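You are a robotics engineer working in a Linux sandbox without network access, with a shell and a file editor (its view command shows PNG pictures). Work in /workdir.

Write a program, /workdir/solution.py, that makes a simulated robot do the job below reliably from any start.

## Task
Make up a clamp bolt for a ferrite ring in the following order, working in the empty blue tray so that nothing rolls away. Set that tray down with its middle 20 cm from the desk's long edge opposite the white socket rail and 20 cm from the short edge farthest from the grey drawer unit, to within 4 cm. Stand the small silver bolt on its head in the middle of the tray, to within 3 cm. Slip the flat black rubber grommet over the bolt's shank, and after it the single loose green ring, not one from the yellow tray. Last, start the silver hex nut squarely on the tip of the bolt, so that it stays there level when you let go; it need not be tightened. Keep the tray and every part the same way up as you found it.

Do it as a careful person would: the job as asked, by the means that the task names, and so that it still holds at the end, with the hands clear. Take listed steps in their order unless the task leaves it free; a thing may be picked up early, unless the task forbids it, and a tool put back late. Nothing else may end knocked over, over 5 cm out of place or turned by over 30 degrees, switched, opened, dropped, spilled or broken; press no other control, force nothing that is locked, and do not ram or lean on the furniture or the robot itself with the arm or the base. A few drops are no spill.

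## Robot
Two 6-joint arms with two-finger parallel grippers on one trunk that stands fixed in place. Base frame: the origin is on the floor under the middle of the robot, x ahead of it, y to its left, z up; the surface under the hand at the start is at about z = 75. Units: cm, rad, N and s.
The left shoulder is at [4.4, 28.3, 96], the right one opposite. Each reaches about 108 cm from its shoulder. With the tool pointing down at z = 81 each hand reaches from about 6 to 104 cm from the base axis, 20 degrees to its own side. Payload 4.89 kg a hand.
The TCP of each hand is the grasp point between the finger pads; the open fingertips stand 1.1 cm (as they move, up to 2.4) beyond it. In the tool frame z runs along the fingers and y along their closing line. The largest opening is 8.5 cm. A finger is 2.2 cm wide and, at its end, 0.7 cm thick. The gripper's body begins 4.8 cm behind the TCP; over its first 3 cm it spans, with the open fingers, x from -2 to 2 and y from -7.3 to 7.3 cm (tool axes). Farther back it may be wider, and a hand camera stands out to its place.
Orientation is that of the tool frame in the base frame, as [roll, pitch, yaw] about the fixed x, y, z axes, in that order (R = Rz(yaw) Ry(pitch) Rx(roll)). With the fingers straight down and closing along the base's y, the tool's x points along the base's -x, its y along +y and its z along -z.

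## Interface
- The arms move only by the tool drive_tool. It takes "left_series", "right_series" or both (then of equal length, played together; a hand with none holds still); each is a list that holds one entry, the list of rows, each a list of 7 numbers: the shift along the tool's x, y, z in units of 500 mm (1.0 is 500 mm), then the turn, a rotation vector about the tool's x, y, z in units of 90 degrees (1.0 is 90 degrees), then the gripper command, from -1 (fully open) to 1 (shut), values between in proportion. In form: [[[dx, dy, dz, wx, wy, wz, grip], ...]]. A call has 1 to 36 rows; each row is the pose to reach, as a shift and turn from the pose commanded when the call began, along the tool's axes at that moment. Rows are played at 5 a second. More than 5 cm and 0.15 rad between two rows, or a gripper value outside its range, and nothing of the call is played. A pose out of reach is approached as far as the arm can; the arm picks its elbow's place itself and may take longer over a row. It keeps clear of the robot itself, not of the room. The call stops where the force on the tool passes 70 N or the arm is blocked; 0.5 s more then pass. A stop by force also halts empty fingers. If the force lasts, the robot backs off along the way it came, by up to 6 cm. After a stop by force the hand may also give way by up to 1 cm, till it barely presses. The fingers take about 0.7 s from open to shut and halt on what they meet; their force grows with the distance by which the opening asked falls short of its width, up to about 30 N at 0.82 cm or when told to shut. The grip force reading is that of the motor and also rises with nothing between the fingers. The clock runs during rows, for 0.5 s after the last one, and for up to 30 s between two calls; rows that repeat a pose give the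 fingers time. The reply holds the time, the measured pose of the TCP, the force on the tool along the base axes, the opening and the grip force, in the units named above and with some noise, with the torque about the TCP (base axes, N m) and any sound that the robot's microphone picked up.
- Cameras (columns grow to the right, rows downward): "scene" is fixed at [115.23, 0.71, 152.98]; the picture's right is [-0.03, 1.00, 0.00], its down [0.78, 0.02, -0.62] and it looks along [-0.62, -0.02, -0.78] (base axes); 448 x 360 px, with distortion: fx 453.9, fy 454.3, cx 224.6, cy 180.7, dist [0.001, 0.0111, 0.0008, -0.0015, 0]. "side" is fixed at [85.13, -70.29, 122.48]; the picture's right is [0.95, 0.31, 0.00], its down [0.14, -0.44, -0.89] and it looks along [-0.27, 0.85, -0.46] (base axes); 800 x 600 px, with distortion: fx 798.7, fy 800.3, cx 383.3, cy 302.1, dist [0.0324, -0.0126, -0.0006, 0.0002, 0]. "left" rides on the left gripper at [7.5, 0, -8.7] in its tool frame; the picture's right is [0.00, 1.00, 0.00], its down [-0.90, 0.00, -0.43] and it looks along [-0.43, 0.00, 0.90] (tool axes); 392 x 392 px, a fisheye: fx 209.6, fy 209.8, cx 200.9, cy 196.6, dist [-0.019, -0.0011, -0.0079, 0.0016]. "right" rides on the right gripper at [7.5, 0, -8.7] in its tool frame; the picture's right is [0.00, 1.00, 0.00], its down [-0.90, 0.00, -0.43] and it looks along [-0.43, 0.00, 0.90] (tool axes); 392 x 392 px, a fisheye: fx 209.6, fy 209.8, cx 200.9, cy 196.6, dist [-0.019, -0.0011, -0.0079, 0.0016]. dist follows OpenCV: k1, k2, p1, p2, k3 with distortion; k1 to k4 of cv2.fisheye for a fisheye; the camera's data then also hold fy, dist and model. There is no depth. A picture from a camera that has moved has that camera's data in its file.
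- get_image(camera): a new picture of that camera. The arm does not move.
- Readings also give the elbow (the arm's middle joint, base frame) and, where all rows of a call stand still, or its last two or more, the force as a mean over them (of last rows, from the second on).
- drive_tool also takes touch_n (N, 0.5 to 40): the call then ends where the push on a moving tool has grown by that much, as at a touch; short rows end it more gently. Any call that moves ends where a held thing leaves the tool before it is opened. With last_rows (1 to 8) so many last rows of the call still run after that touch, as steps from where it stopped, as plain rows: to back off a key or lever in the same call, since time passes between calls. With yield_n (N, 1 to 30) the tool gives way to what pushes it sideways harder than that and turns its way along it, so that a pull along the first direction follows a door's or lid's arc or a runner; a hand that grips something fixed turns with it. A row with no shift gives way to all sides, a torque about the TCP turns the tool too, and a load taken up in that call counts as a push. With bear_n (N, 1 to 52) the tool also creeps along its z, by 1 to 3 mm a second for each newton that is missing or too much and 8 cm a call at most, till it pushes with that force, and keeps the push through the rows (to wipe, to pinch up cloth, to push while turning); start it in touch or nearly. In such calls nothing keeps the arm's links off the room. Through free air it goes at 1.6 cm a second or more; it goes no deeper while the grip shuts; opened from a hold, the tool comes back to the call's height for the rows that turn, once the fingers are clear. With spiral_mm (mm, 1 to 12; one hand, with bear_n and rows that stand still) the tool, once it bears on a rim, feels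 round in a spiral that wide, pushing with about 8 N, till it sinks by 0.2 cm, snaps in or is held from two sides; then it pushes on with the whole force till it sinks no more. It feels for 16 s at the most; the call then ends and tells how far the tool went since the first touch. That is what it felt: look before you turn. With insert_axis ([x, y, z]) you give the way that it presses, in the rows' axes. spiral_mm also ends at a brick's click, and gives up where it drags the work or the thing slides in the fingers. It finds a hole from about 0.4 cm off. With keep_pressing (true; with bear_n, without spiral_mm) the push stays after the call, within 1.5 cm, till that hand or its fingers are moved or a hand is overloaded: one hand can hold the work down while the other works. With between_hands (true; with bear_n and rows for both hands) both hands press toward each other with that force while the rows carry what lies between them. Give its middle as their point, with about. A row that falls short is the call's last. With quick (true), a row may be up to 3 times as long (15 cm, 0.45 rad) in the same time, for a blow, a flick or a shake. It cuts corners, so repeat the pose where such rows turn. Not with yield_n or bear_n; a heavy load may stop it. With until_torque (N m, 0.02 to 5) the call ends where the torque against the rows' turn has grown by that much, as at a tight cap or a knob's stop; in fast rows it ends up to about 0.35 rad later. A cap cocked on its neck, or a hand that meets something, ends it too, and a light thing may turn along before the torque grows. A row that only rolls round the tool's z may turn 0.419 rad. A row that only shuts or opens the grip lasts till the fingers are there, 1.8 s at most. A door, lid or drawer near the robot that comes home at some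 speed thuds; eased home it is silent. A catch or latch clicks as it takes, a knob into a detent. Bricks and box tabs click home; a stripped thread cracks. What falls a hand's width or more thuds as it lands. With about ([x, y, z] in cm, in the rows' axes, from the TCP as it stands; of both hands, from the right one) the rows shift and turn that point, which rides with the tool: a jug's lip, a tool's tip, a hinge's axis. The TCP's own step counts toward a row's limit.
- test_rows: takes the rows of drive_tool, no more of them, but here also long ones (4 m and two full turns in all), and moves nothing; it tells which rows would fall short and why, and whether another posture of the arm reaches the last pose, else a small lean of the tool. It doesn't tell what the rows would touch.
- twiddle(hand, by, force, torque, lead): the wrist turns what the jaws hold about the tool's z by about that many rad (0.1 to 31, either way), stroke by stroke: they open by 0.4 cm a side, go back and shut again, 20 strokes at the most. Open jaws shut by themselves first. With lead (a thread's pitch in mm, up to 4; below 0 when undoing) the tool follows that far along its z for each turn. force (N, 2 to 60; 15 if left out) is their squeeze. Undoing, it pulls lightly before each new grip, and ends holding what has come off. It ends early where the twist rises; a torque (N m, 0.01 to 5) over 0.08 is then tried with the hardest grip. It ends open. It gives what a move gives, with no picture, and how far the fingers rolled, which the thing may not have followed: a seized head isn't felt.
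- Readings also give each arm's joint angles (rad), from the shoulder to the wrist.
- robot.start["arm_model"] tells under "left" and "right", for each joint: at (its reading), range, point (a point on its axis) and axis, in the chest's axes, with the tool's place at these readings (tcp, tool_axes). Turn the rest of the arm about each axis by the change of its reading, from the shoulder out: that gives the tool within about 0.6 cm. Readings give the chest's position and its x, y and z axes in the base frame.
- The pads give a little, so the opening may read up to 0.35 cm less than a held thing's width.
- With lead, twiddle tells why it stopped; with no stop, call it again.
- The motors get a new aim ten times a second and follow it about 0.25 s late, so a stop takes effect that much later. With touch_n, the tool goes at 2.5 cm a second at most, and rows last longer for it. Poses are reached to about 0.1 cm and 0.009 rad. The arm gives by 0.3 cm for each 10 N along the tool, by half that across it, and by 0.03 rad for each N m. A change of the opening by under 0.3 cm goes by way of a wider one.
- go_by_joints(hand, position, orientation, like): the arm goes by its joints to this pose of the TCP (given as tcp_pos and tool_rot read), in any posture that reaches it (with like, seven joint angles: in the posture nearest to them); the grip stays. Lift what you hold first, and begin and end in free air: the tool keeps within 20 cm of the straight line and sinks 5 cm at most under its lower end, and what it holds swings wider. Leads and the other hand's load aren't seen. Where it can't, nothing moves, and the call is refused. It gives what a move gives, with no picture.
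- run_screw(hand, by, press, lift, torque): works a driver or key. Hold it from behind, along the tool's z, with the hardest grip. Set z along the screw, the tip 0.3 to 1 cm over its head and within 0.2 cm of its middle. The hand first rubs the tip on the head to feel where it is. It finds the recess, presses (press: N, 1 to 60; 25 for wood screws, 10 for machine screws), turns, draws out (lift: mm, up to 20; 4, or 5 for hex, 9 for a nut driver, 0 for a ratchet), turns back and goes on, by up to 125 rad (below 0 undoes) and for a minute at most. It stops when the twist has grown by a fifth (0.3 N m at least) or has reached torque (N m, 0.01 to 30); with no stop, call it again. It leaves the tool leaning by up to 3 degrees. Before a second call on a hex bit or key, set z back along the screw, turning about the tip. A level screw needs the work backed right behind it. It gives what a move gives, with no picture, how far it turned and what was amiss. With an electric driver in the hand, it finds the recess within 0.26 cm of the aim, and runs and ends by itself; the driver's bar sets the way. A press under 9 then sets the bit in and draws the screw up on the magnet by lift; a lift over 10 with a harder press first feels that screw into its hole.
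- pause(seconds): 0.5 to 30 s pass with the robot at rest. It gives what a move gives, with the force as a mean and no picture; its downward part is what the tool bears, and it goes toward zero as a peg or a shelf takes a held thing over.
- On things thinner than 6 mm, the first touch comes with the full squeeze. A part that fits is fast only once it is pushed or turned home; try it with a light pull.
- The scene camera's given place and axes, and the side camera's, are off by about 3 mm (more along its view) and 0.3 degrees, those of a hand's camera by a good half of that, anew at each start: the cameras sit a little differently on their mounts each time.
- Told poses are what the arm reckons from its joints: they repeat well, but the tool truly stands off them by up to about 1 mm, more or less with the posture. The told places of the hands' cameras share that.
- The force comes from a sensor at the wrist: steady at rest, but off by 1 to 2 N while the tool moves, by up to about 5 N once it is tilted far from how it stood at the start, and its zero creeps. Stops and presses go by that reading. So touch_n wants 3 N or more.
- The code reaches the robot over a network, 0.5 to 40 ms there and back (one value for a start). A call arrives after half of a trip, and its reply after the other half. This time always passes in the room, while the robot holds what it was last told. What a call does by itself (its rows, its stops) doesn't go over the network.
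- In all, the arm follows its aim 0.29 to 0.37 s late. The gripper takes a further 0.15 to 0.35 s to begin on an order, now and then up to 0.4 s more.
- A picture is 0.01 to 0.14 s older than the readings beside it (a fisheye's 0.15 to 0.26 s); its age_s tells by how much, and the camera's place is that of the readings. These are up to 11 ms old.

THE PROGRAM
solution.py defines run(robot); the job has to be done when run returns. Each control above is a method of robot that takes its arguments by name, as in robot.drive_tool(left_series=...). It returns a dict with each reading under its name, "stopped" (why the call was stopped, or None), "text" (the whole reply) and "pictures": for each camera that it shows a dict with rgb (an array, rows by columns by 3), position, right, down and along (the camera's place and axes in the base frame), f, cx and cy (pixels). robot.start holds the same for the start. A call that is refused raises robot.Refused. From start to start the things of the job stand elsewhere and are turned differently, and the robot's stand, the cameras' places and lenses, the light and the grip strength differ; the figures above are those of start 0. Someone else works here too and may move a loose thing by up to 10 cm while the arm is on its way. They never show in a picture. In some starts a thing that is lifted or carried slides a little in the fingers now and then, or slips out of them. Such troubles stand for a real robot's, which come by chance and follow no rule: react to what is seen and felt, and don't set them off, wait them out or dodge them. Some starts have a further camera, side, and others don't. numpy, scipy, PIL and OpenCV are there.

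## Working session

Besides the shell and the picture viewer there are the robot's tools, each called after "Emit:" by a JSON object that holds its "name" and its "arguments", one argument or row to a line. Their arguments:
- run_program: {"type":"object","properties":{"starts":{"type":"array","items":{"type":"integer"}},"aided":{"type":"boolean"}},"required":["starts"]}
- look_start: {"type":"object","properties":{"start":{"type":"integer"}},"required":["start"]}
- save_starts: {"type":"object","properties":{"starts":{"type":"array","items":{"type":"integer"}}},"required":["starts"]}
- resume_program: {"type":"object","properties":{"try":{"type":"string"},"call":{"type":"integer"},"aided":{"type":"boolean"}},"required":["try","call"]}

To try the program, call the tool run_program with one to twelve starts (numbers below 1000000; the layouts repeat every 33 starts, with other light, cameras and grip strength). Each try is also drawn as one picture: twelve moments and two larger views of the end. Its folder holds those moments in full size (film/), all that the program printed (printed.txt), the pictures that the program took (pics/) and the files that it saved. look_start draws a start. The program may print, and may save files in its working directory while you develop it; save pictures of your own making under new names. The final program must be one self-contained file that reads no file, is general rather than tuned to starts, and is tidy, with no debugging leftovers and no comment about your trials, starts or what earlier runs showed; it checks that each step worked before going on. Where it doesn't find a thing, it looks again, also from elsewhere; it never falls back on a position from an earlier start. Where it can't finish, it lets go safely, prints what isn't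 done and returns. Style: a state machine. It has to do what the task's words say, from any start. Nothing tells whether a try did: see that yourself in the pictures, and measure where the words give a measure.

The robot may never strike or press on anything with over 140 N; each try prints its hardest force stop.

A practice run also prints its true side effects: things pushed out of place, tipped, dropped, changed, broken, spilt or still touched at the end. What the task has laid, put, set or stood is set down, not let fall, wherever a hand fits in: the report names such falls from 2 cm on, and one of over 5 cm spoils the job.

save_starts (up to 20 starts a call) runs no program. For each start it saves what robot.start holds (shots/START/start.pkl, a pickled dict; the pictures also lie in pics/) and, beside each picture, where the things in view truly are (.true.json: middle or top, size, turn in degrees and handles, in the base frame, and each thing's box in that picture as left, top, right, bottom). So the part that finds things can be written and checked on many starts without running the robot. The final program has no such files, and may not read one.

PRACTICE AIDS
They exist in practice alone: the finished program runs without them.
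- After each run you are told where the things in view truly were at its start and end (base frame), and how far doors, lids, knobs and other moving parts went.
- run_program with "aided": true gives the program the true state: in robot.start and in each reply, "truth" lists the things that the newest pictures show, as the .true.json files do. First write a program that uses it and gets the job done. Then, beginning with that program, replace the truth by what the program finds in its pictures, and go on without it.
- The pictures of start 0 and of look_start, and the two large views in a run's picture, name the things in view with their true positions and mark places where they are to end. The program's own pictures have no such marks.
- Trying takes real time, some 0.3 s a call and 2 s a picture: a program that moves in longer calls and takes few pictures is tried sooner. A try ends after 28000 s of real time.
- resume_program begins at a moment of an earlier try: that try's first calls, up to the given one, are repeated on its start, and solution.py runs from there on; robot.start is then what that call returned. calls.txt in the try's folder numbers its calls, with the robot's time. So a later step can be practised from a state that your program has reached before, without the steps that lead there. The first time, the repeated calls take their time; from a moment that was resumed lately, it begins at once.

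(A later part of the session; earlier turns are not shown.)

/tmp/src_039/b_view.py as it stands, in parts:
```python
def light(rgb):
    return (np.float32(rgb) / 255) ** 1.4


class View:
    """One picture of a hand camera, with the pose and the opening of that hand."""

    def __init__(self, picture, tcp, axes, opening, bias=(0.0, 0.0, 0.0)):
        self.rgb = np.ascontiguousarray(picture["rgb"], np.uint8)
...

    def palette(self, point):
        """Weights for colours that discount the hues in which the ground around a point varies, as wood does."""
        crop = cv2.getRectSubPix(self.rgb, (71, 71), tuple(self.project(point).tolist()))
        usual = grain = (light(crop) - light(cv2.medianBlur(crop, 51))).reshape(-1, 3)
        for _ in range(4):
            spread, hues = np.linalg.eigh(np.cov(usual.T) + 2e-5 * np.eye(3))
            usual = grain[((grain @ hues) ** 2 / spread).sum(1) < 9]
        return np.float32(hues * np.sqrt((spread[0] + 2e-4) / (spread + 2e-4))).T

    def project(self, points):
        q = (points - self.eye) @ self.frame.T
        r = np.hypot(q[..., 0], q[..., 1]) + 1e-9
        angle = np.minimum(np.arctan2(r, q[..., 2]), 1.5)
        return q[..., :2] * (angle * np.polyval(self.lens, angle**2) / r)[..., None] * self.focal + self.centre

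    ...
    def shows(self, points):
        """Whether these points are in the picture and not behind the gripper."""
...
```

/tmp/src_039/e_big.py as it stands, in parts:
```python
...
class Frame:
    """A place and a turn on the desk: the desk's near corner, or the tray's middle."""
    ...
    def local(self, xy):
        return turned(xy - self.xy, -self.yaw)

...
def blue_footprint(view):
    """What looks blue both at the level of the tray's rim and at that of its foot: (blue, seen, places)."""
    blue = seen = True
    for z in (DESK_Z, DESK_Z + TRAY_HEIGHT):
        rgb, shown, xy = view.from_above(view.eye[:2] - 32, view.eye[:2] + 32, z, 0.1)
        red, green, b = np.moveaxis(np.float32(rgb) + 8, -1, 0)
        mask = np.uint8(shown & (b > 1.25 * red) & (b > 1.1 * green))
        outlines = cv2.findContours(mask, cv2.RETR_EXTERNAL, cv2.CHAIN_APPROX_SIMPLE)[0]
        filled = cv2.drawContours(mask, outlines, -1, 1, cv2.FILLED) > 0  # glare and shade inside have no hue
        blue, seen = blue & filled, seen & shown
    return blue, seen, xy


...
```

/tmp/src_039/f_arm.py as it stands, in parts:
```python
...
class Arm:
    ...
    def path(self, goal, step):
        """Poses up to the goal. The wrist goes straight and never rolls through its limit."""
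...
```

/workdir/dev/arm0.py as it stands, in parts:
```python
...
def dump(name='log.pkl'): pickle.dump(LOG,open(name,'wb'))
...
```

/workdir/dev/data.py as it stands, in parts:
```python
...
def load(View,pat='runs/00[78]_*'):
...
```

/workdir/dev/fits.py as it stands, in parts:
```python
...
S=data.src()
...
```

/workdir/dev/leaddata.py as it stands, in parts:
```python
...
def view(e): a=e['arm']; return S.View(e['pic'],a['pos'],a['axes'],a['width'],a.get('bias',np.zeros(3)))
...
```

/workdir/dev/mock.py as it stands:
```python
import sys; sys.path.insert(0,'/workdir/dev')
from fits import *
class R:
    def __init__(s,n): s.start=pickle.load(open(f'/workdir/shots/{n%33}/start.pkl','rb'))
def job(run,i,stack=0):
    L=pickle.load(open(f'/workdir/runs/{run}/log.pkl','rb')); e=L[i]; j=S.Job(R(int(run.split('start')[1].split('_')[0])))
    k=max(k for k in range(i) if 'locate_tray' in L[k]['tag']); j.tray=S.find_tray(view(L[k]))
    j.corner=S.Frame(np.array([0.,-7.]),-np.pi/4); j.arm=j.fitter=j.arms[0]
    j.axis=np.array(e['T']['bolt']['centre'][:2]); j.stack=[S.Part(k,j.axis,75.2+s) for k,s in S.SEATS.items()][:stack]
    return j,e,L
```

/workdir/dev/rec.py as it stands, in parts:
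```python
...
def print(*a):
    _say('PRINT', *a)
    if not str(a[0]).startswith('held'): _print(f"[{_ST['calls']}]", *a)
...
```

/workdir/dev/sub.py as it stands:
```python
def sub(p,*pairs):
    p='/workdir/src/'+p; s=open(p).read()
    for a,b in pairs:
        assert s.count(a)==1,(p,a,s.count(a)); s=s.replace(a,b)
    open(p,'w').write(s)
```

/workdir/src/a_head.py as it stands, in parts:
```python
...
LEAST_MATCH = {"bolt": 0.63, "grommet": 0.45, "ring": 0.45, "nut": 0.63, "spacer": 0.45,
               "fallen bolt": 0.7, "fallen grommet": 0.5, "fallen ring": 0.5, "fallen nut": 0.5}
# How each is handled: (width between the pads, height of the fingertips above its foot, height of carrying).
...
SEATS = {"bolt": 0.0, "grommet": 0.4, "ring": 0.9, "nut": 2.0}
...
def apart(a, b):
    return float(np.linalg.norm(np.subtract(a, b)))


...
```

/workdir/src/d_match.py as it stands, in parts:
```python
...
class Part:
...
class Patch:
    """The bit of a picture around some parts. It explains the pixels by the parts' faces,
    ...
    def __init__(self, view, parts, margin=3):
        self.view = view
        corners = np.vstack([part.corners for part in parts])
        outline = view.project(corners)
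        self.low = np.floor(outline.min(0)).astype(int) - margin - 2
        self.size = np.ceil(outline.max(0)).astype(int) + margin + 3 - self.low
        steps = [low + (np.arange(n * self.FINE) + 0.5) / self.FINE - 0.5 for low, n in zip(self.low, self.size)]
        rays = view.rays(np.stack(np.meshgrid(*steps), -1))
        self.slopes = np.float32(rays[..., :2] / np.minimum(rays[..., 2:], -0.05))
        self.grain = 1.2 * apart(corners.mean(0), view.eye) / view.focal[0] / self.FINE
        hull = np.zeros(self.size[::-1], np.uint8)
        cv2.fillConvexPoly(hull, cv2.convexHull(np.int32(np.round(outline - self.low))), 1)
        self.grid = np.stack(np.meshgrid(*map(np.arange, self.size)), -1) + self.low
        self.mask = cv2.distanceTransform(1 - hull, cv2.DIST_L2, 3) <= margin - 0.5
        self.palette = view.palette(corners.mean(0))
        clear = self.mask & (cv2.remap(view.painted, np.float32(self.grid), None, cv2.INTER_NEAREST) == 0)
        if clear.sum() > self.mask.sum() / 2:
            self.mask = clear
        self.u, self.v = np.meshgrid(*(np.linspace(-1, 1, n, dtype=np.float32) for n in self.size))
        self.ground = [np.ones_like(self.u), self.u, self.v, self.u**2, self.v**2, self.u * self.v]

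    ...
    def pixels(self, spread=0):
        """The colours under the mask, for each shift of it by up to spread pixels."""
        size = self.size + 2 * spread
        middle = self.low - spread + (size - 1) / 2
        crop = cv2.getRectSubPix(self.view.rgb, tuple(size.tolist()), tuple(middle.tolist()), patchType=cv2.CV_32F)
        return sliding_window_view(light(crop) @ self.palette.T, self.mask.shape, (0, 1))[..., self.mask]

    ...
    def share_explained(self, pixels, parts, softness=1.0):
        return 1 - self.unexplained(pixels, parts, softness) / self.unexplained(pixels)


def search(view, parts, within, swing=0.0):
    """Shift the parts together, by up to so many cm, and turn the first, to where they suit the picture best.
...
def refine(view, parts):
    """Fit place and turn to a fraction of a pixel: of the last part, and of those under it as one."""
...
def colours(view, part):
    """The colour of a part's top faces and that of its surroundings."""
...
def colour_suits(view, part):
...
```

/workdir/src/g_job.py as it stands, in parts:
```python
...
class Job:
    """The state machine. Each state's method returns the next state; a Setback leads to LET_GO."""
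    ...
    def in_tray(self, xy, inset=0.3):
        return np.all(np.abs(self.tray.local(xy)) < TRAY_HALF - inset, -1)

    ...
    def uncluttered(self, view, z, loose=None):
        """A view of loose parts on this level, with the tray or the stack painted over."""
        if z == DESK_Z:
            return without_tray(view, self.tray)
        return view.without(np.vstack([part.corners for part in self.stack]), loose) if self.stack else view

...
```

View /tmp/v.png

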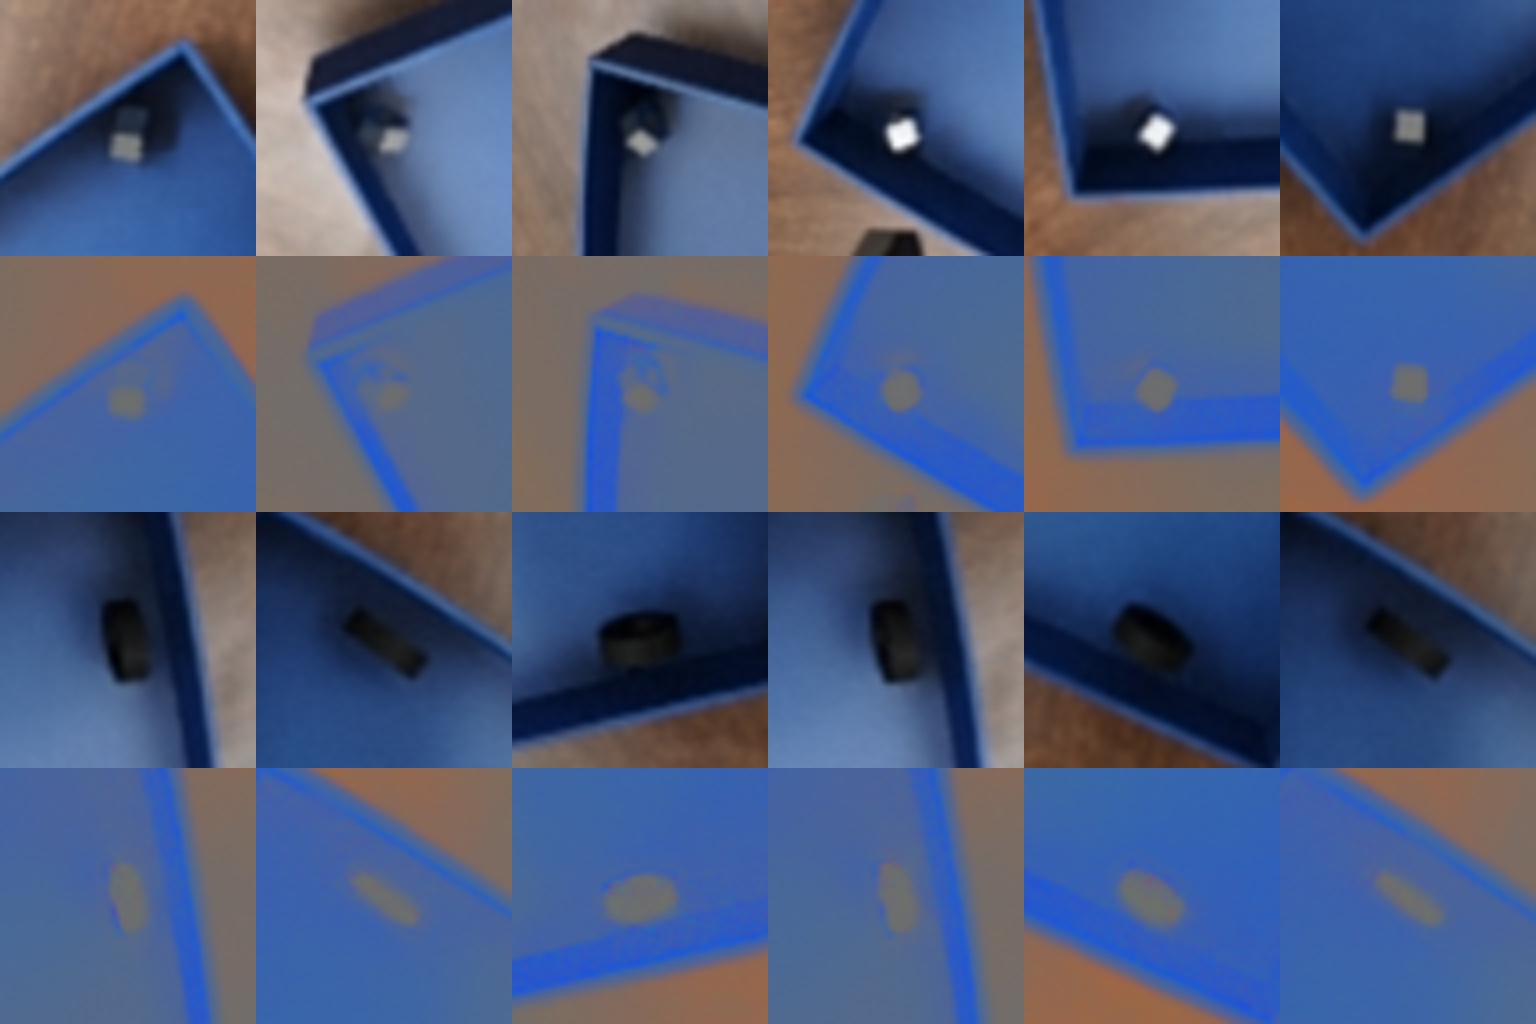

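```bash
cd /workdir; cat > /tmp/edge3.py <<'EOF'
import sys; sys.path.insert(0,'/workdir/dev')
from mock import *
for run,k in (('034_start383','nut'),('032_start222','grommet'),('039_start665','ring')):
    try: L=pickle.load(open(f'/workdir/runs/{run}/log.pkl','rb'))
    except Exception as x: print(x); continue
    print(L[0]['T'].get(k)); print(L[-1]['T'][k])
EOF
python /tmp/edge3.py; cat dev/droplist.py; python dev/droplist.py | tail -70; cat dev/x50.py
```

```text
{'name': 'M6 nut', 'centre': [88.9, -29.9, 75.2], 'size': [1.1, 1.0, 0.5], 'yaw': -83.0, 'tilt': 0, 'foot_top_z': [75.0, 75.5]}
{'name': 'M6 nut', 'centre': [57.9, -11.4, 75.7], 'size': [1.1, 1.0, 0.5], 'yaw': -130.0, 'tilt': 90, 'foot_top_z': [75.0, 76.5]}
{'name': 'rubber grommet', 'centre': [86.7, 18.1, 75.2], 'size': [1.6, 1.6, 0.5], 'yaw': -144.0, 'tilt': 0, 'foot_top_z': [75.0, 75.5]}
{'name': 'rubber grommet', 'centre': [70.9, 2.2, 76.1], 'size': [1.6, 1.6, 0.5], 'yaw': -61.0, 'tilt': 90, 'foot_top_z': [75.1, 77.0]}
[Errno 2] No such file or directory: '/workdir/runs/039_start665/log.pkl'
import glob,re,pickle,numpy as np,sys
def pos(l,k):
    m=re.search(r' '+k+r'\(([-\d.]+),([-\d.]+),([-\d.]+)(?:,T(\d+))?\)',l); return np.array([float(m[1]),float(m[2])]),float(m[3]),int(m[4] or 0)
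n=0;car=0
for f in sorted(glob.glob('runs/0[2-9]*/trace.txt')):
    r=int(f[5:8])
    if r not in (26,32,33,34,37,38) and r<40: continue
    L=open(f).read().split('\n'); n+=1
    for i,l in enumerate(L):
        if 'slipped out' in l and 'PRINT' in l:
            p=[x for x in L[:i] if '] pick ' in x or 'close True w0.2' in x][-1]
            if '] pick ' not in p: print(f[5:17],'tray'); continue
            k=p.split('] pick ')[1].split()[0]; k='b' if k=='fallen' else k[0]
            q=[x for x in L[i:] if '] inspect' in x][0]
            a=pos(p,k)[0]; b,z,t=pos(q,k); tr=pos(q,'t')[0]
            dt=int(re.search(r' (\d+)s\]',l)[1])-int(re.search(r' (\d+)s\]',p)[1]); dc=int(l[1:].split()[0])-int(p[1:].split()[0])
            print(f[5:17],p.split('] pick ')[1].split(' h')[0],f"after {dc} calls {dt}s; moved {np.linalg.norm(b-a):.1f} of {np.linalg.norm(tr-a):.1f}, from tray mid {np.linalg.norm(b-tr):.1f} z{z} T{t}")
print(n,'starts')
032_start214 tray
032_start216 tray
032_start216 bolt left after 2 calls 6s; moved 7.8 of 29.4, from tray mid 21.6 z76.0 T0
032_start222 bolt left after 2 calls 7s; moved 17.6 of 41.2, from tray mid 23.7 z76.0 T0
032_start222 grommet left after 2 calls 8s; moved 22.2 of 28.8, from tray mid 6.6 z76.1 T90
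033_start225 tray
033_start225 grommet right after 2 calls 4s; moved 1.2 of 3.8, from tray mid 2.6 z75.5 T0
033_start229 tray
034_start357 tray
034_start357 tray
034_start383 nut right after 2 calls 10s; moved 36.0 of 34.7, from tray mid 7.2 z75.7 T90
037_start450 bolt left after 1 calls 2s; moved 2.0 of 35.5, from tray mid 35.0 z75.4 T97
037_start450 fallen bolt right after 1 calls 2s; moved 1.1 of 0.3, from tray mid 1.4 z75.7 T97
037_start450 fallen bolt left after 1 calls 3s; moved 2.8 of 1.4, from tray mid 2.6 z75.7 T97
038_start505 grommet right after 1 calls 2s; moved 2.2 of 31.7, from tray mid 33.7 z75.2 T0
038_start512 nut right after 2 calls 9s; moved 27.5 of 27.5, from tray mid 0.3 z77.5 T34
49 starts
def run(robot):
    rb=_Robot(robot); job=Job(rb); rng=np.random.default_rng(int(abs(_T.get('nut',_T['tray'])['centre'][0])*100))
    d=[t for t in robot.start['truth'] if t['name']=='desk top']; c=np.array(d[0]['top'][:2]) if d else np.array([120.2,21.2])
    job.corner=Frame(c-turned(DESK_SIZE/2,-np.pi/4),-np.pi/4)
    def tr(k): return np.array(_T[k]['centre'][:2])
    job.tray_leads=[(160,tr('tray'))]; job.whereabouts['bolt']=tr('bolt')
    data=[]
    try:
        while not job.tray:
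            try: job.set_tray()
            except Setback: job.let_go()
            job.inspect()
        bolt,obs=job.locate('bolt'); job.pick(bolt,job.any_grip(bolt,obs)); lean=-.8
        for n in range(5):
            arm=job.arm
            for _ in range(999):
                p=job.tray.place(TRAY_HALF*rng.uniform(-.7,.7,2)) if n in (1,2,4) else job.corner.place(rng.uniform((6,6),(40,36))); h=rng.uniform(0,6.28)
                if (n in (1,2,4) or not job.in_tray(p,-3.5) and all(apart(p,tr(k))>6 for k in _T if k not in('bolt','tray'))) and arm.strain(Pose.putting(job.hold.offset,at(p,78.),h,lean))<9: break
            try:
                job.carry(p,h,lean)
                if lean: arm.move(Pose.putting(job.hold.offset,at(p,76.6),h,lean),1.)
                arm.asked=arm.opening+1.; arm.load=None; arm.drive([arm.pose.pos]*8)
            except Setback as x: _print(x)
            lean=0.; job.hold=None; arm.load=None; arm.move(arm.pose.shifted(z=5)); arm.look(); xy=tr('bolt'); z=job.level(xy)
            if _T['bolt']['tilt']<45: _print('upright'); bolt=Part('bolt',xy,z); job.pick(bolt,job.any_grip(bolt,job.fixtures())); lean=-.8; continue
            fits=[]
            for k in range(8):
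                h=rng.uniform(0,6.28); e=rng.normal(size=2)*.3
                try:
                    if k<5: v=job.look_at(xy+2*e,17,[.35,-.27],[h,h+.5,h+1.])
                    else:
                        g=[Grip(a,hh,1.08,-.95*(k==7),.3*(k==7)) for hh in (h,h+1,h+2,h+3) for a in (job.arm,)]
                        g=job.easiest((0,q.arm,[q.pose(xy,z+HOVER,q.opening)],q) for q in g); g.arm.travel(g.pose(xy+e,z+HOVER,g.opening),g.opening+2.5); v=g.arm.look()
                except Setback as x: _print(x); continue
                u=job.uncluttered(v,z,Part('fallen bolt',xy,z)); f=refine(u,search(u,[Part('fallen bolt',xy,z)],.3))[0]; fits.append(f)
                data.append(dict(_LOG[-1],n=n,k=k,z=z,tray=(job.tray.xy,job.tray.yaw),fit=dict(vars(f))))
            yaw=max(fits,key=lambda f:sum(g.match*(abs(wrap(f.yaw-g.yaw))<.3) for g in fits)).yaw
            _print(n,z,_T['bolt']['centre'],_T['bolt']['yaw'],' '.join(f"{np.degrees(wrap(f.yaw)):.0f}/{f.match:.2f}" for f in fits))
            if n==4: break
            bolt=Part('fallen bolt',xy,z,yaw); job.measure=lambda part:part
            job.pick(bolt,job.any_grip(bolt,job.fixtures()))
    except Setback as x: _print('end',x)
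    finally: _pk.dump(data,open('fallen.pkl','wb'))
```

```bash
cd /workdir; cat > /tmp/edge4.py <<'EOF'
import sys,glob; sys.path.insert(0,'/workdir/dev')
from mock import *
import cv2
from copy import copy
out=[]
for f in sorted(glob.glob('/workdir/runs/0[23]*/log.pkl')):
    run=f.split('/')[-2]
    if int(run[:3])<26: continue
    L=pickle.load(open(f,'rb')); cnt={}
    for i,e in enumerate(L):
        if not ('look_closely' in e['tag'] or 'measure' in e['tag']) or 'tray' not in e['T'] or 'bolt' not in e['T']: continue
        v=view(e)
        for k in ('grommet','ring','nut'):
            t=e['T'].get(k)
            if not t: continue
            c=np.array(t['centre']); b=np.array(e['T']['bolt']['centre'])
            if S.apart(c[:2],e['T']['tray']['centre'][:2])>9 or S.apart(c[:2],b[:2])<2 or S.apart(c[:2],v.tcp[:2])>(1.5 if 'measure' in e['tag'] else 9) or not v.shows(c[None])[0] or S.apart(c,v.eye)>20: continue
            if cnt.get(k,0)>=(12 if t['tilt']>60 else 4): continue
            try: j,_,_=job(run,i,{'grommet':1,'ring':2,'nut':3}[k])
            except Exception: continue
            if j.tray is None or not j.in_tray(c[:2]): continue
            cnt[k]=cnt.get(k,0)+1
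            out.append(dict(run=run,i=i,k=k,e=e,tray=(j.tray.xy,j.tray.yaw)))
            print(run,i,k,t['tilt'],e['tag'].split('/')[-2:],j.tray.local(c[:2]).round(1))
pickle.dump(out,open('/tmp/intray.pkl','wb')); print(len(out))
EOF
python /tmp/edge4.py | awk '{c[$1" "$3" "$4]++} END{for(k in c) print k,c[k]}' | sort
```

```text
026_start1 grommet 0 4
026_start8 grommet 0 2
026_start9 grommet 0 2
026_start9 ring 0 2
029_start0 grommet 0 4
029_start0 grommet 180 8
029_start12 nut 180 4
029_start6 grommet 0 4
029_start6 ring 0 4
030_start12 nut 180 6
030_start12 nut 90 6
030_start6 grommet 0 2
030_start6 ring 0 4
031_start0 grommet 0 2
031_start0 grommet 180 7
031_start12 grommet 0 4
031_start6 grommet 0 4
031_start6 ring 0 4
031_start6 ring 90 8
032_start208 grommet 0 2
032_start211 grommet 0 2
032_start211 ring 0 2
032_start214 grommet 0 2
032_start214 ring 0 2
032_start216 nut 0 2
032_start217 grommet 0 2
032_start218 grommet 0 2
032_start218 nut 0 2
032_start219 grommet 0 2
032_start221 grommet 0 2
032_start222 grommet 90 12
033_start218 grommet 0 2
033_start218 nut 0 4
033_start223 ring 0 2
033_start224 grommet 0 2
033_start224 nut 0 2
033_start225 grommet 0 4
033_start227 grommet 0 2
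033_start228 grommet 0 2
033_start228 nut 0 2
033_start228 ring 0 2
033_start229 nut 0 2
034_start301 grommet 0 2
034_start322 ring 0 2
034_start335 grommet 0 2
034_start335 ring 0 2
034_start340 grommet 0 2
034_start351 grommet 0 4
034_start357 grommet 0 4
034_start372 grommet 0 2
034_start372 ring 0 2
034_start383 grommet 0 2
034_start383 nut 90 12
034_start390 grommet 0 2
037_start314 grommet 0 2
037_start314 ring 0 2
037_start390 grommet 0 2
037_start439 grommet 0 2
037_start450 grommet 0 2
037_start466 grommet 0 2
037_start466 ring 0 2
037_start472 grommet 0 4
037_start472 ring 0 2
038_start413 grommet 0 2
038_start413 ring 0 2
038_start505 grommet 0 2
038_start512 grommet 0 2
038_start512 nut 0 2
038_start512 ring 0 2
038_start519 grommet 0 2
038_start526 nut 0 2
038_start532 grommet 0 2
038_start532 ring 0 2
219   1
```

```bash
cd /workdir; cat > dev/edge5.py <<'EOF'
import sys,glob; sys.path.insert(0,'/workdir/dev')
from mock import *
import cv2
from copy import copy
D=pickle.load(open('/tmp/intray.pkl','rb')); rng=np.random.default_rng(0)
def plain(view,point):
    v=copy(view); red,green,b=np.moveaxis(np.float32(view.rgb)+8,-1,0)
    blue=(b>1.25*red)&(b>1.1*green)
    v.rgb=np.where(blue[...,None],np.uint8(np.median(view.rgb[blue],0)),view.rgb); return v
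def tints(view,point):
    v=copy(view); f=np.float32(view.rgb)+8; v.rgb=np.uint8(np.clip(110*f/f.mean(-1,keepdims=True),0,255)); return v
for d in D:
    k,e=d['k'],d['e']; t=e['T'][k]; c=np.array(t['centre']); v=view(e); seed=c[:2]+rng.normal(size=2)*.2
    if k!=sys.argv[1]: continue
    j=S.Job(R(0)); j.tray=S.Frame(*d['tray']); j.axis=np.array(e['T']['bolt']['centre'][:2]); j.stack=[S.Part(q,j.axis,75.2+s) for q,s in S.SEATS.items()][:list(S.SEATS).index(k)]
    z=75.2; u0=j.uncluttered(v,z,S.Part(k,seed,z)); o=[]
    for f in (lambda v,p:v,plain,tints):
        u=f(u0,c)
        for kk in (k,'fallen '+k):
            p,=S.search(u,[S.Part(kk,seed,z)],1.0); ok=S.colour_suits(u0,p); p,=S.refine(u,[p]); w=S.Patch(u,[p],6)
            o.append(f"{float(w.share_explained(w.pixels()[0,0],[p])):.2f}{' ' if ok else 'x'}{S.apart(p.xy,c[:2]):.1f}"+(f"@{np.degrees(p.yaw)%180:3.0f} |" if p.fallen else ''))
    print(d['run'][:3],d['run'][9:].ljust(3),f"{t['tilt']:3d}",e['tag'].split('/')[-1][:4],f"{(S.TRAY_HALF-abs(j.tray.local(c[:2]))).min():.1f}",*o,flush=True)
EOF
(python dev/edge5.py grommet > /tmp/eg.txt &  python dev/edge5.py ring > /tmp/er.txt; python dev/edge5.py nut > /tmp/en.txt; wait); awk '$3!=0 || $5<2 || NR%6==0' /tmp/eg.txt; echo; awk '$3!=0 || $5<2 || NR%6==0' /tmp/er.txt
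```

```text
Still running in the background as job /tmp/bash_jobs.1000/8fcce2ca381e (pid 10868).
```

```bash
cd /workdir; wc -l /tmp/eg.txt /tmp/er.txt /tmp/en.txt; top -bn1 | head -12
```

```text
   93 /tmp/eg.txt
   37 /tmp/er.txt
  130 total
top - 09:14:34 up 16:32,  0 users,  load average: 4.05, 3.57, 2.39
Tasks: 78 total, 3 running, 75 sleep, 0 d-sleep, 0 stopped, 0 zombie
%Cpu(s): 97.7 us,  2.3 sy,  0.0 ni,  0.0 id,  0.0 wa,  0.0 hi,  0.0 si,  0.0 st 
MiB Mem :   3987.2 total,   2847.1 free,    770.5 used,    612.6 buff/cache     
MiB Swap:      0.0 total,      0.0 free,      0.0 used.   3216.7 avail Mem 

  PID USER      PR  NI    VIRT    RES    SHR S  %CPU  %MEM     TIME+ COMMAND
10872 agent     20   0  676464 242764  60524 R  99.1   5.9   9:39.00 python3.13
10873 agent     20   0  719012 285792  60912 R  99.1   7.0   9:51.31 python3.13
    1 root      10 -10   66964  14604   9960 S   0.0   0.4   3:35.07 process_a+
    2 root      20   0       0      0      0 S   0.0   0.0   0:00.00 kthreadd
    3 root      20   0       0      0      0 S   0.0   0.0   0:00.00 pool_work+
wc: /tmp/en.txt: No such file or directory
```

```bash
cd /workdir; kill -- -$(cat /tmp/bash_jobs.1000/8fcce2ca381e/pid); awk '$3!=0 || $5<2 || NR%6==0' /tmp/eg.txt; echo; awk '$3!=0 || $5<2 || NR%6==0' /tmp/er.txt; grep -n THREADS dev/*.py | head
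```

```text
026 8     0 meas 3.1 0.83 0.1 0.48x0.9@102 | 0.57 0.2 0.50 0.4@139 | 0.85 0.1 0.58x0.8@ 85 |
029 0     0 look 1.1 0.63 0.1 0.44x1.3@173 | 0.56 0.3 0.46x0.5@180 | 0.70 0.1 0.59x0.8@178 |
029 0     0 meas 1.1 0.67 0.1 0.41x1.7@172 | 0.55 0.3 0.53 0.4@160 | 0.72 0.1 0.51x1.1@169 |
029 0     0 meas 3.8 0.86 0.1 0.55x1.0@137 | 0.47 0.1 0.43 0.4@127 | 0.80 0.1 0.61 0.9@ 81 |
029 0   180 look 3.7 0.88 0.1 0.57x0.6@ 99 | 0.50 0.3 0.42 0.2@115 | 0.76 0.3 0.60 0.6@ 60 |
029 0   180 meas 3.7 0.89 0.1 0.56x0.5@ 41 | 0.49 0.3 0.44 0.2@ 41 | 0.49 0.4 0.44 0.7@163 |
029 0   180 look 1.1 0.56 0.1 0.58x1.0@ 79 | 0.42x0.3 0.36x0.9@140 | 0.63 0.1 0.49x1.0@146 |
029 0   180 look 1.1 0.66 0.1 0.63x1.0@ 77 | 0.42x0.2 0.38x0.9@114 | 0.81 0.1 0.57x0.6@158 |
029 0   180 meas 1.1 0.69 0.1 0.57x1.3@ 78 | 0.40x0.2 0.54x1.8@ 63 | 0.75 0.0 0.49x1.1@121 |
029 0   180 look 1.1 0.61 0.1 0.57x0.8@147 | 0.33x1.1 0.42x1.1@173 | 0.65 0.1 0.55x0.7@147 |
029 0   180 look 1.1 0.58 0.2 0.53x0.9@ 95 | 0.39x0.1 0.37x1.0@144 | 0.62 0.2 0.60x0.9@166 |
029 0   180 look 1.1 0.82 0.1 0.50x1.7@180 | 0.35x0.3 0.49x1.7@  0 | 0.82 0.1 0.40x1.5@176 |
029 6     0 look 3.8 0.88 0.1 0.60x0.6@ 61 | 0.65 0.2 0.55 0.2@ 65 | 0.69 0.2 0.51 0.6@ 89 |
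031 0   180 look 3.5 0.87 0.2 0.62x0.7@ 44 | 0.48 0.3 0.36 0.2@ 25 | 0.71 0.2 0.53x0.4@ 57 |
031 0   180 meas 3.5 0.90 0.2 0.56x0.6@  4 | 0.51 0.4 0.44 0.2@  4 | 0.65 0.1 0.54 0.6@ 59 |
031 0   180 look 3.0 0.89 0.1 0.63x0.5@ 88 | 0.52 0.2 0.44 0.2@ 74 | 0.72 0.1 0.56x0.7@ 37 |
031 0   180 look 3.0 0.86 0.1 0.60x0.6@ 60 | 0.55 0.2 0.43 0.2@ 80 | 0.65 0.1 0.52 0.6@103 |
031 0   180 meas 3.0 0.87 0.1 0.60x0.5@157 | 0.42x0.3 0.42 0.4@177 | 0.78 0.1 0.57x0.8@ 36 |
031 0   180 look 3.5 0.91 0.1 0.58x0.5@146 | 0.37x0.3 0.38x0.2@156 | 0.82 0.1 0.55x0.2@ 39 |
031 0   180 meas 3.5 0.92 0.2 0.63x0.6@ 43 | 0.53 0.3 0.48x0.7@100 | 0.47 0.4 0.45x0.6@102 |
031 12    0 look 3.4 0.89 0.1 0.57x0.6@119 | 0.63 0.2 0.46 0.6@ 62 | 0.86 0.1 0.64 0.6@ 65 |
031 6     0 look 3.9 0.87 0.1 0.61x0.6@115 | 0.58 0.2 0.47 0.1@105 | 0.78 0.2 0.60 0.6@ 60 |
032 214   0 look 3.4 0.88 0.1 0.59x0.6@105 | 0.50 0.2 0.42 0.2@105 | 0.84 0.2 0.61 0.6@ 61 |
032 219   0 look 3.2 0.85 0.1 0.65x0.6@106 | 0.67 0.2 0.46 0.2@119 | 0.82 0.2 0.56 0.9@101 |
032 222  90 look 1.0 0.55x0.5 0.45x1.1@122 | 0.48x0.8 0.79 0.2@130 | 0.47x0.6 0.50x1.9@118 |
032 222  90 look 1.0 0.26x0.7 0.59x1.2@122 | 0.29x1.9 0.73 0.1@120 | 0.59x0.5 0.57x1.3@121 |
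032 222  90 look 1.0 0.34x0.6 0.60x1.9@123 | 0.69 0.5 0.72 0.1@136 | 0.59x0.6 0.52x1.8@126 |
032 222  90 look 1.0 0.55x0.5 0.40x1.5@124 | 0.54x0.4 0.79 0.2@125 | 0.47 0.6 0.46x1.2@113 |
032 222  90 look 1.0 0.56x0.4 0.58x1.6@124 | 0.54x0.9 0.79 0.3@105 | 0.75x0.2 0.53x1.6@123 |
032 222  90 look 1.2 0.31x0.7 0.60x1.2@121 | 0.49x0.5 0.75 0.1@120 | 0.56x0.5 0.58x1.2@120 |
032 222  90 look 1.2 0.36 0.5 0.61x2.0@124 | 0.67 0.5 0.73 0.2@143 | 0.57x0.7 0.55x2.0@125 |
032 222  90 look 1.2 0.57x0.5 0.42x1.1@126 | 0.55x0.4 0.79 0.2@120 | 0.48 0.6 0.48x1.0@114 |
032 222  90 look 1.2 0.55x0.4 0.58x1.6@125 | 0.60x0.3 0.80 0.2@119 | 0.72x0.2 0.86 0.2@113 |
032 222  90 look 1.2 0.55x0.6 0.49x1.6@109 | 0.58x0.5 0.77x0.6@141 | 0.36x0.6 0.49x1.4@100 |
032 222  90 look 1.2 0.31x0.6 0.59x1.3@122 | 0.47x0.5 0.76 0.1@121 | 0.60x0.5 0.56x1.1@122 |
032 222  90 look 1.2 0.55 0.3 0.47x1.3@123 | 0.67x0.6 0.80 0.2@130 | 0.56x0.6 0.48x0.5@101 |
033 224   0 look 3.5 0.87 0.0 0.58x0.5@112 | 0.60 0.1 0.46 0.3@117 | 0.80 0.0 0.59 0.7@ 63 |
033 227   0 look 3.5 0.82 0.0 0.64x0.5@122 | 0.68 0.1 0.45 0.2@116 | 0.83 0.1 0.55 0.6@159 |
034 335   0 look 3.4 0.91 0.1 0.56x0.4@107 | 0.65 0.0 0.48 0.4@100 | 0.83 0.0 0.60 0.8@ 60 |
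034 351   0 look 3.5 0.83 0.1 0.53 1.1@115 | 0.65 0.1 0.46 0.7@ 62 | 0.81 0.1 0.57 0.7@ 59 |

029 6     0 look 1.5 0.91 0.1 0.77 0.3@140 | 0.75 0.1 0.58 0.3@106 | 0.91 0.1 0.79 0.3@140 |
029 6     0 meas 1.5 0.85 0.1 0.68 0.5@122 | 0.68 0.1 0.50 0.4@176 | 0.85 0.1 0.63x0.6@  4 |
029 6     0 meas 3.5 0.93 0.1 0.71 0.4@  1 | 0.87 0.1 0.57 0.6@  1 | 0.93 0.0 0.69 0.5@163 |
031 6     0 look 3.7 0.95 0.1 0.74 0.2@159 | 0.84 0.1 0.65 0.2@160 | 0.92 0.1 0.77 0.1@119 |
031 6    90 look 3.6 0.64x1.1 0.85 0.1@168 | 0.54 0.5 0.74 0.1@173 | 0.52x0.4 0.75 0.1@172 |
031 6    90 look 3.6 0.64x1.1 0.87 0.1@166 | 0.51 0.5 0.70 0.1@169 | 0.50x0.4 0.72 0.1@169 |
031 6    90 look 3.6 0.68 0.2 0.86 0.1@167 | 0.47 0.8 0.78 0.1@164 | 0.63 0.2 0.61x1.0@178 |
031 6    90 meas 3.6 0.64 0.2 0.68x1.6@137 | 0.59 0.2 0.80 0.0@169 | 0.62 0.2 0.67 0.8@137 |
031 6    90 look 3.6 0.76 0.2 0.72x0.9@164 | 0.61 0.2 0.87 0.1@170 | 0.74 0.2 0.50x0.5@172 |
031 6    90 meas 3.6 0.70 0.2 0.65x1.7@150 | 0.67 0.2 0.80 0.1@169 | 0.62 0.2 0.56x0.8@175 |
031 6    90 look 3.7 0.60 0.1 0.73 0.2@ 97 | 0.58 0.9 0.74 0.2@ 99 | 0.51 0.1 0.56 0.3@ 62 |
031 6    90 meas 3.7 0.57 0.4 0.57x1.5@ 98 | 0.49 0.3 0.61 0.3@102 | 0.53 0.3 0.55 0.6@162 |
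032 211   0 meas 3.3 0.92 0.1 0.61 0.6@140 | 0.89 0.1 0.60 0.6@143 | 0.77 0.2 0.59x0.4@180 |
033 228   0 meas 3.3 0.95 0.1 0.62 0.7@117 | 0.84 0.1 0.57 0.6@113 | 0.73 0.1 0.47x0.2@164 |
034 372   0 meas 3.2 0.93 0.1 0.65 0.7@ 26 | 0.93 0.1 0.63 0.7@ 28 | 0.79 0.1 0.56x0.2@160 |
```

```bash
cd /workdir; cat dev/sub.py; python - <<'EOF'
import sys; sys.path.insert(0,'dev')
from sub import sub
sub('a_head.py',('''def light(rgb):
    return (np.float32(rgb) / 255) ** 1.4
''','''def light(rgb):
    return (np.float32(rgb) / 255) ** 1.4


def is_blue(rgb):
    red, green, blue = np.moveaxis(np.float32(rgb) + 8, -1, 0)
    return (blue > 1.25 * red) & (blue > 1.1 * green)
'''),('"fallen bolt": 0.7, "fallen grommet": 0.5, "fallen ring": 0.5, "fallen nut": 0.5}','"fallen bolt": 0.7, "fallen grommet": 0.65, "fallen ring": 0.65, "fallen nut": 0.75}'))
sub('b_view.py',('''    def palette(self, point):''','''    def evenly_blue(self):
        """This view without the tray's edges and shadows."""
        view = copy(self)
        view.rgb = np.where(is_blue(self.rgb)[..., None], np.uint8([70, 110, 180]), self.rgb)
        return view

    def palette(self, point):'''))
sub('d_match.py',('''        self.view = view
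        corners''','''        if parts[0].kind in ("fallen grommet", "fallen ring"):  # dark and narrow, like the tray's wall
            view = view.evenly_blue()
        self.view = view
        corners'''))
sub('e_big.py',('''        red, green, b = np.moveaxis(np.float32(rgb) + 8, -1, 0)
        mask = np.uint8(shown & (b > 1.25 * red) & (b > 1.1 * green))
''','''        mask = np.uint8(shown & is_blue(rgb))
'''))
EOF
./build.sh dev; cat > dev/edge6.py <<'EOF'
import sys,glob; sys.path.insert(0,'/workdir/dev')
from mock import *
D=pickle.load(open('/tmp/intray.pkl','rb')); rng=np.random.default_rng(0); r0=R(0)
for n,d in enumerate(D):
    k,e=d['k'],d['e']; t=e['T'][k]; c=np.array(t['centre']); v=view(e); seed=c[:2]+rng.normal(size=2)*.2
    if n%2!=int(sys.argv[1]) or 'measure' in e['tag'] and t['tilt']!=90: continue
    j=S.Job(r0); j.tray=S.Frame(*d['tray']); j.axis=np.array(e['T']['bolt']['centre'][:2]); j.stack=[S.Part(q,j.axis,75.2+s) for q,s in S.SEATS.items()][:list(S.SEATS).index(k)]
    z=75.2; u=j.uncluttered(v,z,S.Part(k,seed,z)); o=[]
    for kk in (k,'fallen '+k):
        p,=S.search(u,[S.Part(kk,seed,z)],1.0); ok=S.colour_suits(u,p); p,=S.refine(u,[p]); w=S.Patch(u,[p],6)
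        m=float(w.share_explained(w.pixels()[0,0],[p]))
        o.append(f"{m:.2f} {'.' if ok else 'x'} {S.apart(p.xy,c[:2]):.1f}"+(f" @{np.degrees(p.yaw)%180:3.0f}" if p.fallen else ''))
    print(k,f"{t['tilt']:3d}",d['run'][:3],d['run'][9:].ljust(3),e['tag'].split('/')[-1][:4],f"{(S.TRAY_HALF-abs(j.tray.local(c[:2]))).min():.1f}",*o,flush=True)
EOF
export OMP_NUM_THREADS=1 OPENBLAS_NUM_THREADS=1; time (python dev/edge6.py 0 > /tmp/e0.txt & python dev/edge6.py 1 > /tmp/e1.txt; wait); sort /tmp/e0.txt /tmp/e1.txt | awk '$2==90 || $7-$10<0.15'; cat /tmp/e[01].txt | wc -l
```

```text
def sub(p,*pairs):
    p='/workdir/src/'+p; s=open(p).read()
    for a,b in pairs:
        assert s.count(a)==1,(p,a,s.count(a)); s=s.replace(a,b)
    open(p,'w').write(s)
1531 solution.py
grommet  90 032 222 look 1.0 0.26 x 0.7 0.59 x 1.2 @122
grommet  90 032 222 look 1.0 0.34 x 0.6 0.60 x 1.9 @123
grommet  90 032 222 look 1.0 0.55 x 0.5 0.40 x 1.5 @124
grommet  90 032 222 look 1.0 0.55 x 0.5 0.45 x 1.1 @122
grommet  90 032 222 look 1.0 0.56 x 0.4 0.58 x 1.6 @124
grommet  90 032 222 look 1.2 0.31 x 0.6 0.59 x 1.3 @122
grommet  90 032 222 look 1.2 0.31 x 0.7 0.60 x 1.2 @121
grommet  90 032 222 look 1.2 0.36 . 0.5 0.61 x 2.0 @124
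grommet  90 032 222 look 1.2 0.55 . 0.3 0.47 x 1.3 @123
grommet  90 032 222 look 1.2 0.55 x 0.4 0.58 x 1.6 @125
grommet  90 032 222 look 1.2 0.55 x 0.6 0.49 x 1.6 @109
grommet  90 032 222 look 1.2 0.57 x 0.5 0.42 x 1.1 @126
grommet 180 029 0   look 1.1 0.56 . 0.1 0.58 x 1.0 @ 79
grommet 180 029 0   look 1.1 0.58 . 0.2 0.53 x 0.9 @ 95
grommet 180 029 0   look 1.1 0.61 . 0.1 0.57 x 0.8 @147
grommet 180 029 0   look 1.1 0.66 . 0.1 0.63 x 1.0 @ 77
nut   0 033 218 look 2.9 0.95 . 0.1 0.86 . 0.1 @121
nut   0 033 218 look 2.9 0.95 . 0.1 0.87 . 0.3 @ 60
nut   0 033 228 look 3.6 0.96 . 0.1 0.82 . 0.1 @116
nut  90 030 12  look 2.7 0.77 x 0.1 0.85 . 0.3 @157
nut  90 030 12  look 2.7 0.78 . 0.3 0.91 . 0.1 @ 45
nut  90 030 12  look 2.7 0.78 . 0.4 0.89 . 0.3 @ 46
nut  90 030 12  look 2.7 0.85 x 0.3 0.85 . 0.3 @121
nut  90 030 12  look 2.7 0.87 . 0.2 0.92 . 0.2 @ 31
nut  90 030 12  look 2.7 0.91 x 0.3 0.96 . 0.2 @ 44
nut  90 034 383 look 0.8 0.47 x 0.3 0.47 . 0.7 @  6
nut  90 034 383 look 0.8 0.52 x 0.4 0.60 . 0.3 @  7
nut  90 034 383 look 0.8 0.63 x 0.2 0.70 . 0.2 @138
nut  90 034 383 look 0.8 0.64 x 0.3 0.55 . 1.3 @  3
nut  90 034 383 look 0.8 0.67 x 0.3 0.69 . 0.3 @123
nut  90 034 383 look 0.8 0.69 x 0.4 0.46 . 1.7 @179
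nut  90 034 383 look 0.8 0.82 x 0.3 0.89 . 0.4 @ 75
nut  90 034 383 look 0.8 0.83 x 0.1 0.90 . 0.3 @ 50
nut  90 034 383 look 0.8 0.84 . 0.1 0.95 . 0.2 @ 60
nut  90 034 383 look 0.8 0.85 . 0.2 0.96 . 0.3 @ 60
nut  90 034 383 look 1.0 0.82 x 0.1 0.88 . 0.3 @ 48
nut  90 034 383 look 1.0 0.82 x 0.4 0.87 . 0.5 @ 57
nut 180 030 12  look 0.8 0.94 . 0.1 0.79 . 0.0 @166
nut 180 030 12  look 3.3 0.94 . 0.1 0.80 . 0.2 @137
nut 180 030 12  look 3.3 0.96 . 0.1 0.84 . 0.2 @137
ring   0 029 6   look 1.5 0.91 . 0.1 0.77 . 0.3 @140
ring  90 031 6   look 3.6 0.64 x 1.1 0.85 . 0.1 @168
ring  90 031 6   look 3.6 0.64 x 1.1 0.87 . 0.1 @166
ring  90 031 6   look 3.6 0.68 . 0.2 0.86 . 0.1 @167
ring  90 031 6   look 3.6 0.76 . 0.2 0.72 x 0.9 @164
ring  90 031 6   look 3.7 0.60 . 0.1 0.73 . 0.2 @ 97
ring  90 031 6   meas 3.6 0.64 . 0.2 0.68 x 1.6 @137
ring  90 031 6   meas 3.6 0.70 . 0.2 0.65 x 1.7 @150
ring  90 031 6   meas 3.7 0.57 . 0.4 0.57 x 1.5 @ 98
136Traceback (most recent call last):
  File "<stdin>", line 3, in <module>
  File "/workdir/dev/sub.py", line 4, in sub
    assert s.count(a)==1,(p,a,s.count(a)); s=s.replace(a,b)
           ^^^^^^^^^^^^^
AssertionError: ('/workdir/src/a_head.py', 'def light(rgb):\n    return (np.float32(rgb) / 255) ** 1.4\n', 0)

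real	0m39.541s
user	0m58.679s
sys	0m1.106s
```

```bash
cd /workdir; python - <<'EOF'
import sys; sys.path.insert(0,'dev')
from sub import sub
sub('b_view.py',('''def light(rgb):
    return (np.float32(rgb) / 255) ** 1.4
''','''def light(rgb):
    return (np.float32(rgb) / 255) ** 1.4


def is_blue(rgb):
    red, green, blue = np.moveaxis(np.float32(rgb) + 8, -1, 0)
    return (blue > 1.25 * red) & (blue > 1.1 * green)
'''))
sub('a_head.py',('"fallen bolt": 0.7, "fallen grommet": 0.5, "fallen ring": 0.5, "fallen nut": 0.5}','"fallen bolt": 0.7, "fallen grommet": 0.65, "fallen ring": 0.65, "fallen nut": 0.8}'))
sub('b_view.py',('''    def palette(self, point):''','''    def evenly_blue(self):
        """This view without the tray's edges and shadows."""
        view = copy(self)
        view.rgb = np.where(is_blue(self.rgb)[..., None], np.uint8([70, 110, 180]), self.rgb)
        return view

    def palette(self, point):'''))
sub('d_match.py',('''        self.view = view
        corners''','''        if parts[0].kind in ("fallen grommet", "fallen ring"):  # dark and narrow, like the tray's wall
            view = view.evenly_blue()
        self.view = view
        corners'''))
sub('e_big.py',('''        red, green, b = np.moveaxis(np.float32(rgb) + 8, -1, 0)
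        mask = np.uint8(shown & (b > 1.25 * red) & (b > 1.1 * green))
''','''        mask = np.uint8(shown & is_blue(rgb))
'''))
EOF
./build.sh dev
export OMP_NUM_THREADS=1 OPENBLAS_NUM_THREADS=1; time (python dev/edge6.py 0 > /tmp/e0.txt & python dev/edge6.py 1 > /tmp/e1.txt; wait); sort /tmp/e0.txt /tmp/e1.txt | awk '$1!="nut" && ($2==90 || $7-$10<0.2)'; cat /tmp/e[01].txt | wc -l
```

```text
1543 solution.py
grommet   0 029 0   look 1.1 0.63 . 0.1 0.46 x 0.5 @179
grommet  90 032 222 look 1.0 0.26 x 0.7 0.75 x 0.2 @122
grommet  90 032 222 look 1.0 0.34 x 0.6 0.75 . 0.2 @136
grommet  90 032 222 look 1.0 0.55 x 0.5 0.76 . 0.2 @122
grommet  90 032 222 look 1.0 0.55 x 0.5 0.80 . 0.2 @125
grommet  90 032 222 look 1.0 0.56 x 0.4 0.80 . 0.3 @103
grommet  90 032 222 look 1.2 0.31 x 0.6 0.76 x 0.1 @121
grommet  90 032 222 look 1.2 0.31 x 0.7 0.76 x 0.1 @120
grommet  90 032 222 look 1.2 0.36 . 0.5 0.75 . 0.1 @131
grommet  90 032 222 look 1.2 0.55 . 0.3 0.80 . 0.2 @133
grommet  90 032 222 look 1.2 0.55 x 0.4 0.81 . 0.2 @119
grommet  90 032 222 look 1.2 0.55 x 0.6 0.77 x 0.6 @141
grommet  90 032 222 look 1.2 0.57 x 0.5 0.80 . 0.2 @120
grommet 180 029 0   look 1.1 0.56 . 0.1 0.37 x 0.9 @140
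ring  90 031 6   look 3.6 0.64 x 1.1 0.70 . 0.1 @169
ring  90 031 6   look 3.6 0.64 x 1.1 0.74 . 0.1 @173
ring  90 031 6   look 3.6 0.68 . 0.2 0.78 . 0.1 @165
ring  90 031 6   look 3.6 0.76 . 0.2 0.86 . 0.1 @171
ring  90 031 6   look 3.7 0.60 . 0.1 0.73 . 0.2 @100
ring  90 031 6   meas 3.6 0.64 . 0.2 0.61 . 0.8 @151
ring  90 031 6   meas 3.6 0.70 . 0.2 0.64 . 0.8 @154
ring  90 031 6   meas 3.7 0.57 . 0.4 0.62 . 0.1 @101
136
real	0m42.008s
user	1m2.300s
sys	0m1.184s
```

```bash
cd /workdir; export OMP_NUM_THREADS=1 OPENBLAS_NUM_THREADS=1; cat > /tmp/e7.py <<'EOF'
import sys,glob; sys.path.insert(0,'/workdir/dev')
from mock import *
import cv2
D=pickle.load(open('/tmp/intray.pkl','rb')); ims=[]
for n,d in enumerate(D):
    k,e=d['k'],d['e']; t=e['T'][k]; c=np.array(t['centre']); v=view(e); seed=c[:2]
    if t['tilt']!=90 or k=='nut': continue
    p0,=S.search(v,[S.Part('fallen '+k,seed,75.2)],1.0 if 'look_cl' in e['tag'] else .7); p,=S.refine(v,[p0])
    print(k,e['tag'].split('/')[-1],[x.round(2) for x in S.colours(v,p0)],round(p.match,2),(p.xy-seed).round(2),round(np.degrees(p.yaw)%180))
    uv=v.project(c); ims.append(np.vstack([cv2.resize(cv2.getRectSubPix(w.rgb,(64,64),tuple(uv.tolist())),(150,150),interpolation=cv2.INTER_CUBIC) for w in (v,v.evenly_blue())]))
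cv2.imwrite('/tmp/v.png',np.vstack([np.hstack(ims[:10]),np.hstack(ims[10:20])])[...,::-1])
EOF
python /tmp/e7.py
```

```text
ring look_at [array([0.25, 0.59, 0.33]), array([0.29, 0.46, 0.71])] 0.7 [-0.05  0.07] 173
ring look_at [array([0.27, 0.63, 0.36]), array([0.29, 0.45, 0.72])] 0.72 [0.03 0.09] 169
ring look_at [array([0.33, 0.74, 0.42]), array([0.29, 0.46, 0.71])] 0.77 [0.03 0.06] 164
ring measure [array([0.15, 0.36, 0.26]), array([0.28, 0.49, 0.6 ])] 0.71 [-0.16 -0.88] 161
ring look_at [array([0.32, 0.7 , 0.45]), array([0.26, 0.44, 0.59])] 0.77 [ 0.34 -0.17] 160
ring measure [array([0.15, 0.36, 0.27]), array([0.28, 0.48, 0.6 ])] 0.7 [-0.09 -0.81] 159
ring look_at [array([0.39, 0.72, 0.5 ]), array([0.3 , 0.48, 0.69])] 0.74 [0.07 0.19] 100
ring measure [array([0.34, 0.59, 0.42]), array([0.29, 0.45, 0.72])] 0.57 [0.16 0.01] 100
grommet look_at [array([0.14, 0.18, 0.23]), array([0.29, 0.45, 0.72])] 0.78 [-0.22  0.09] 130
grommet look_at [array([0.21, 0.3 , 0.46]), array([0.29, 0.45, 0.72])] 0.69 [-0.11 -0.11] 122
grommet look_at [array([0.14, 0.17, 0.23]), array([0.29, 0.44, 0.71])] 0.7 [-0.13 -0.01] 137
grommet look_at [array([0.15, 0.18, 0.23]), array([0.29, 0.45, 0.72])] 0.79 [-0.18  0.12] 131
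grommet look_at [array([0.14, 0.18, 0.24]), array([0.29, 0.44, 0.71])] 0.74 [-0.02 -0.29] 105
grommet look_at [array([0.2 , 0.28, 0.42]), array([0.29, 0.45, 0.72])] 0.7 [0.08 0.05] 119
grommet look_at [array([0.13, 0.16, 0.21]), array([0.29, 0.44, 0.71])] 0.7 [-0.13 -0.03] 134
grommet look_at [array([0.17, 0.21, 0.29]), array([0.29, 0.45, 0.72])] 0.76 [-0.13  0.15] 120
grommet look_at [array([0.15, 0.18, 0.23]), array([0.29, 0.45, 0.72])] 0.8 [-0.02 -0.22] 119
grommet look_at [array([0.25, 0.36, 0.56]), array([0.29, 0.45, 0.72])] 0.69 [ 0.4  -0.38] 139
grommet look_at [array([0.21, 0.29, 0.43]), array([0.29, 0.45, 0.72])] 0.71 [0.07 0.06] 121
grommet look_at [array([0.12, 0.16, 0.21]), array([0.29, 0.44, 0.7 ])] 0.74 [-0.21  0.06] 133
```

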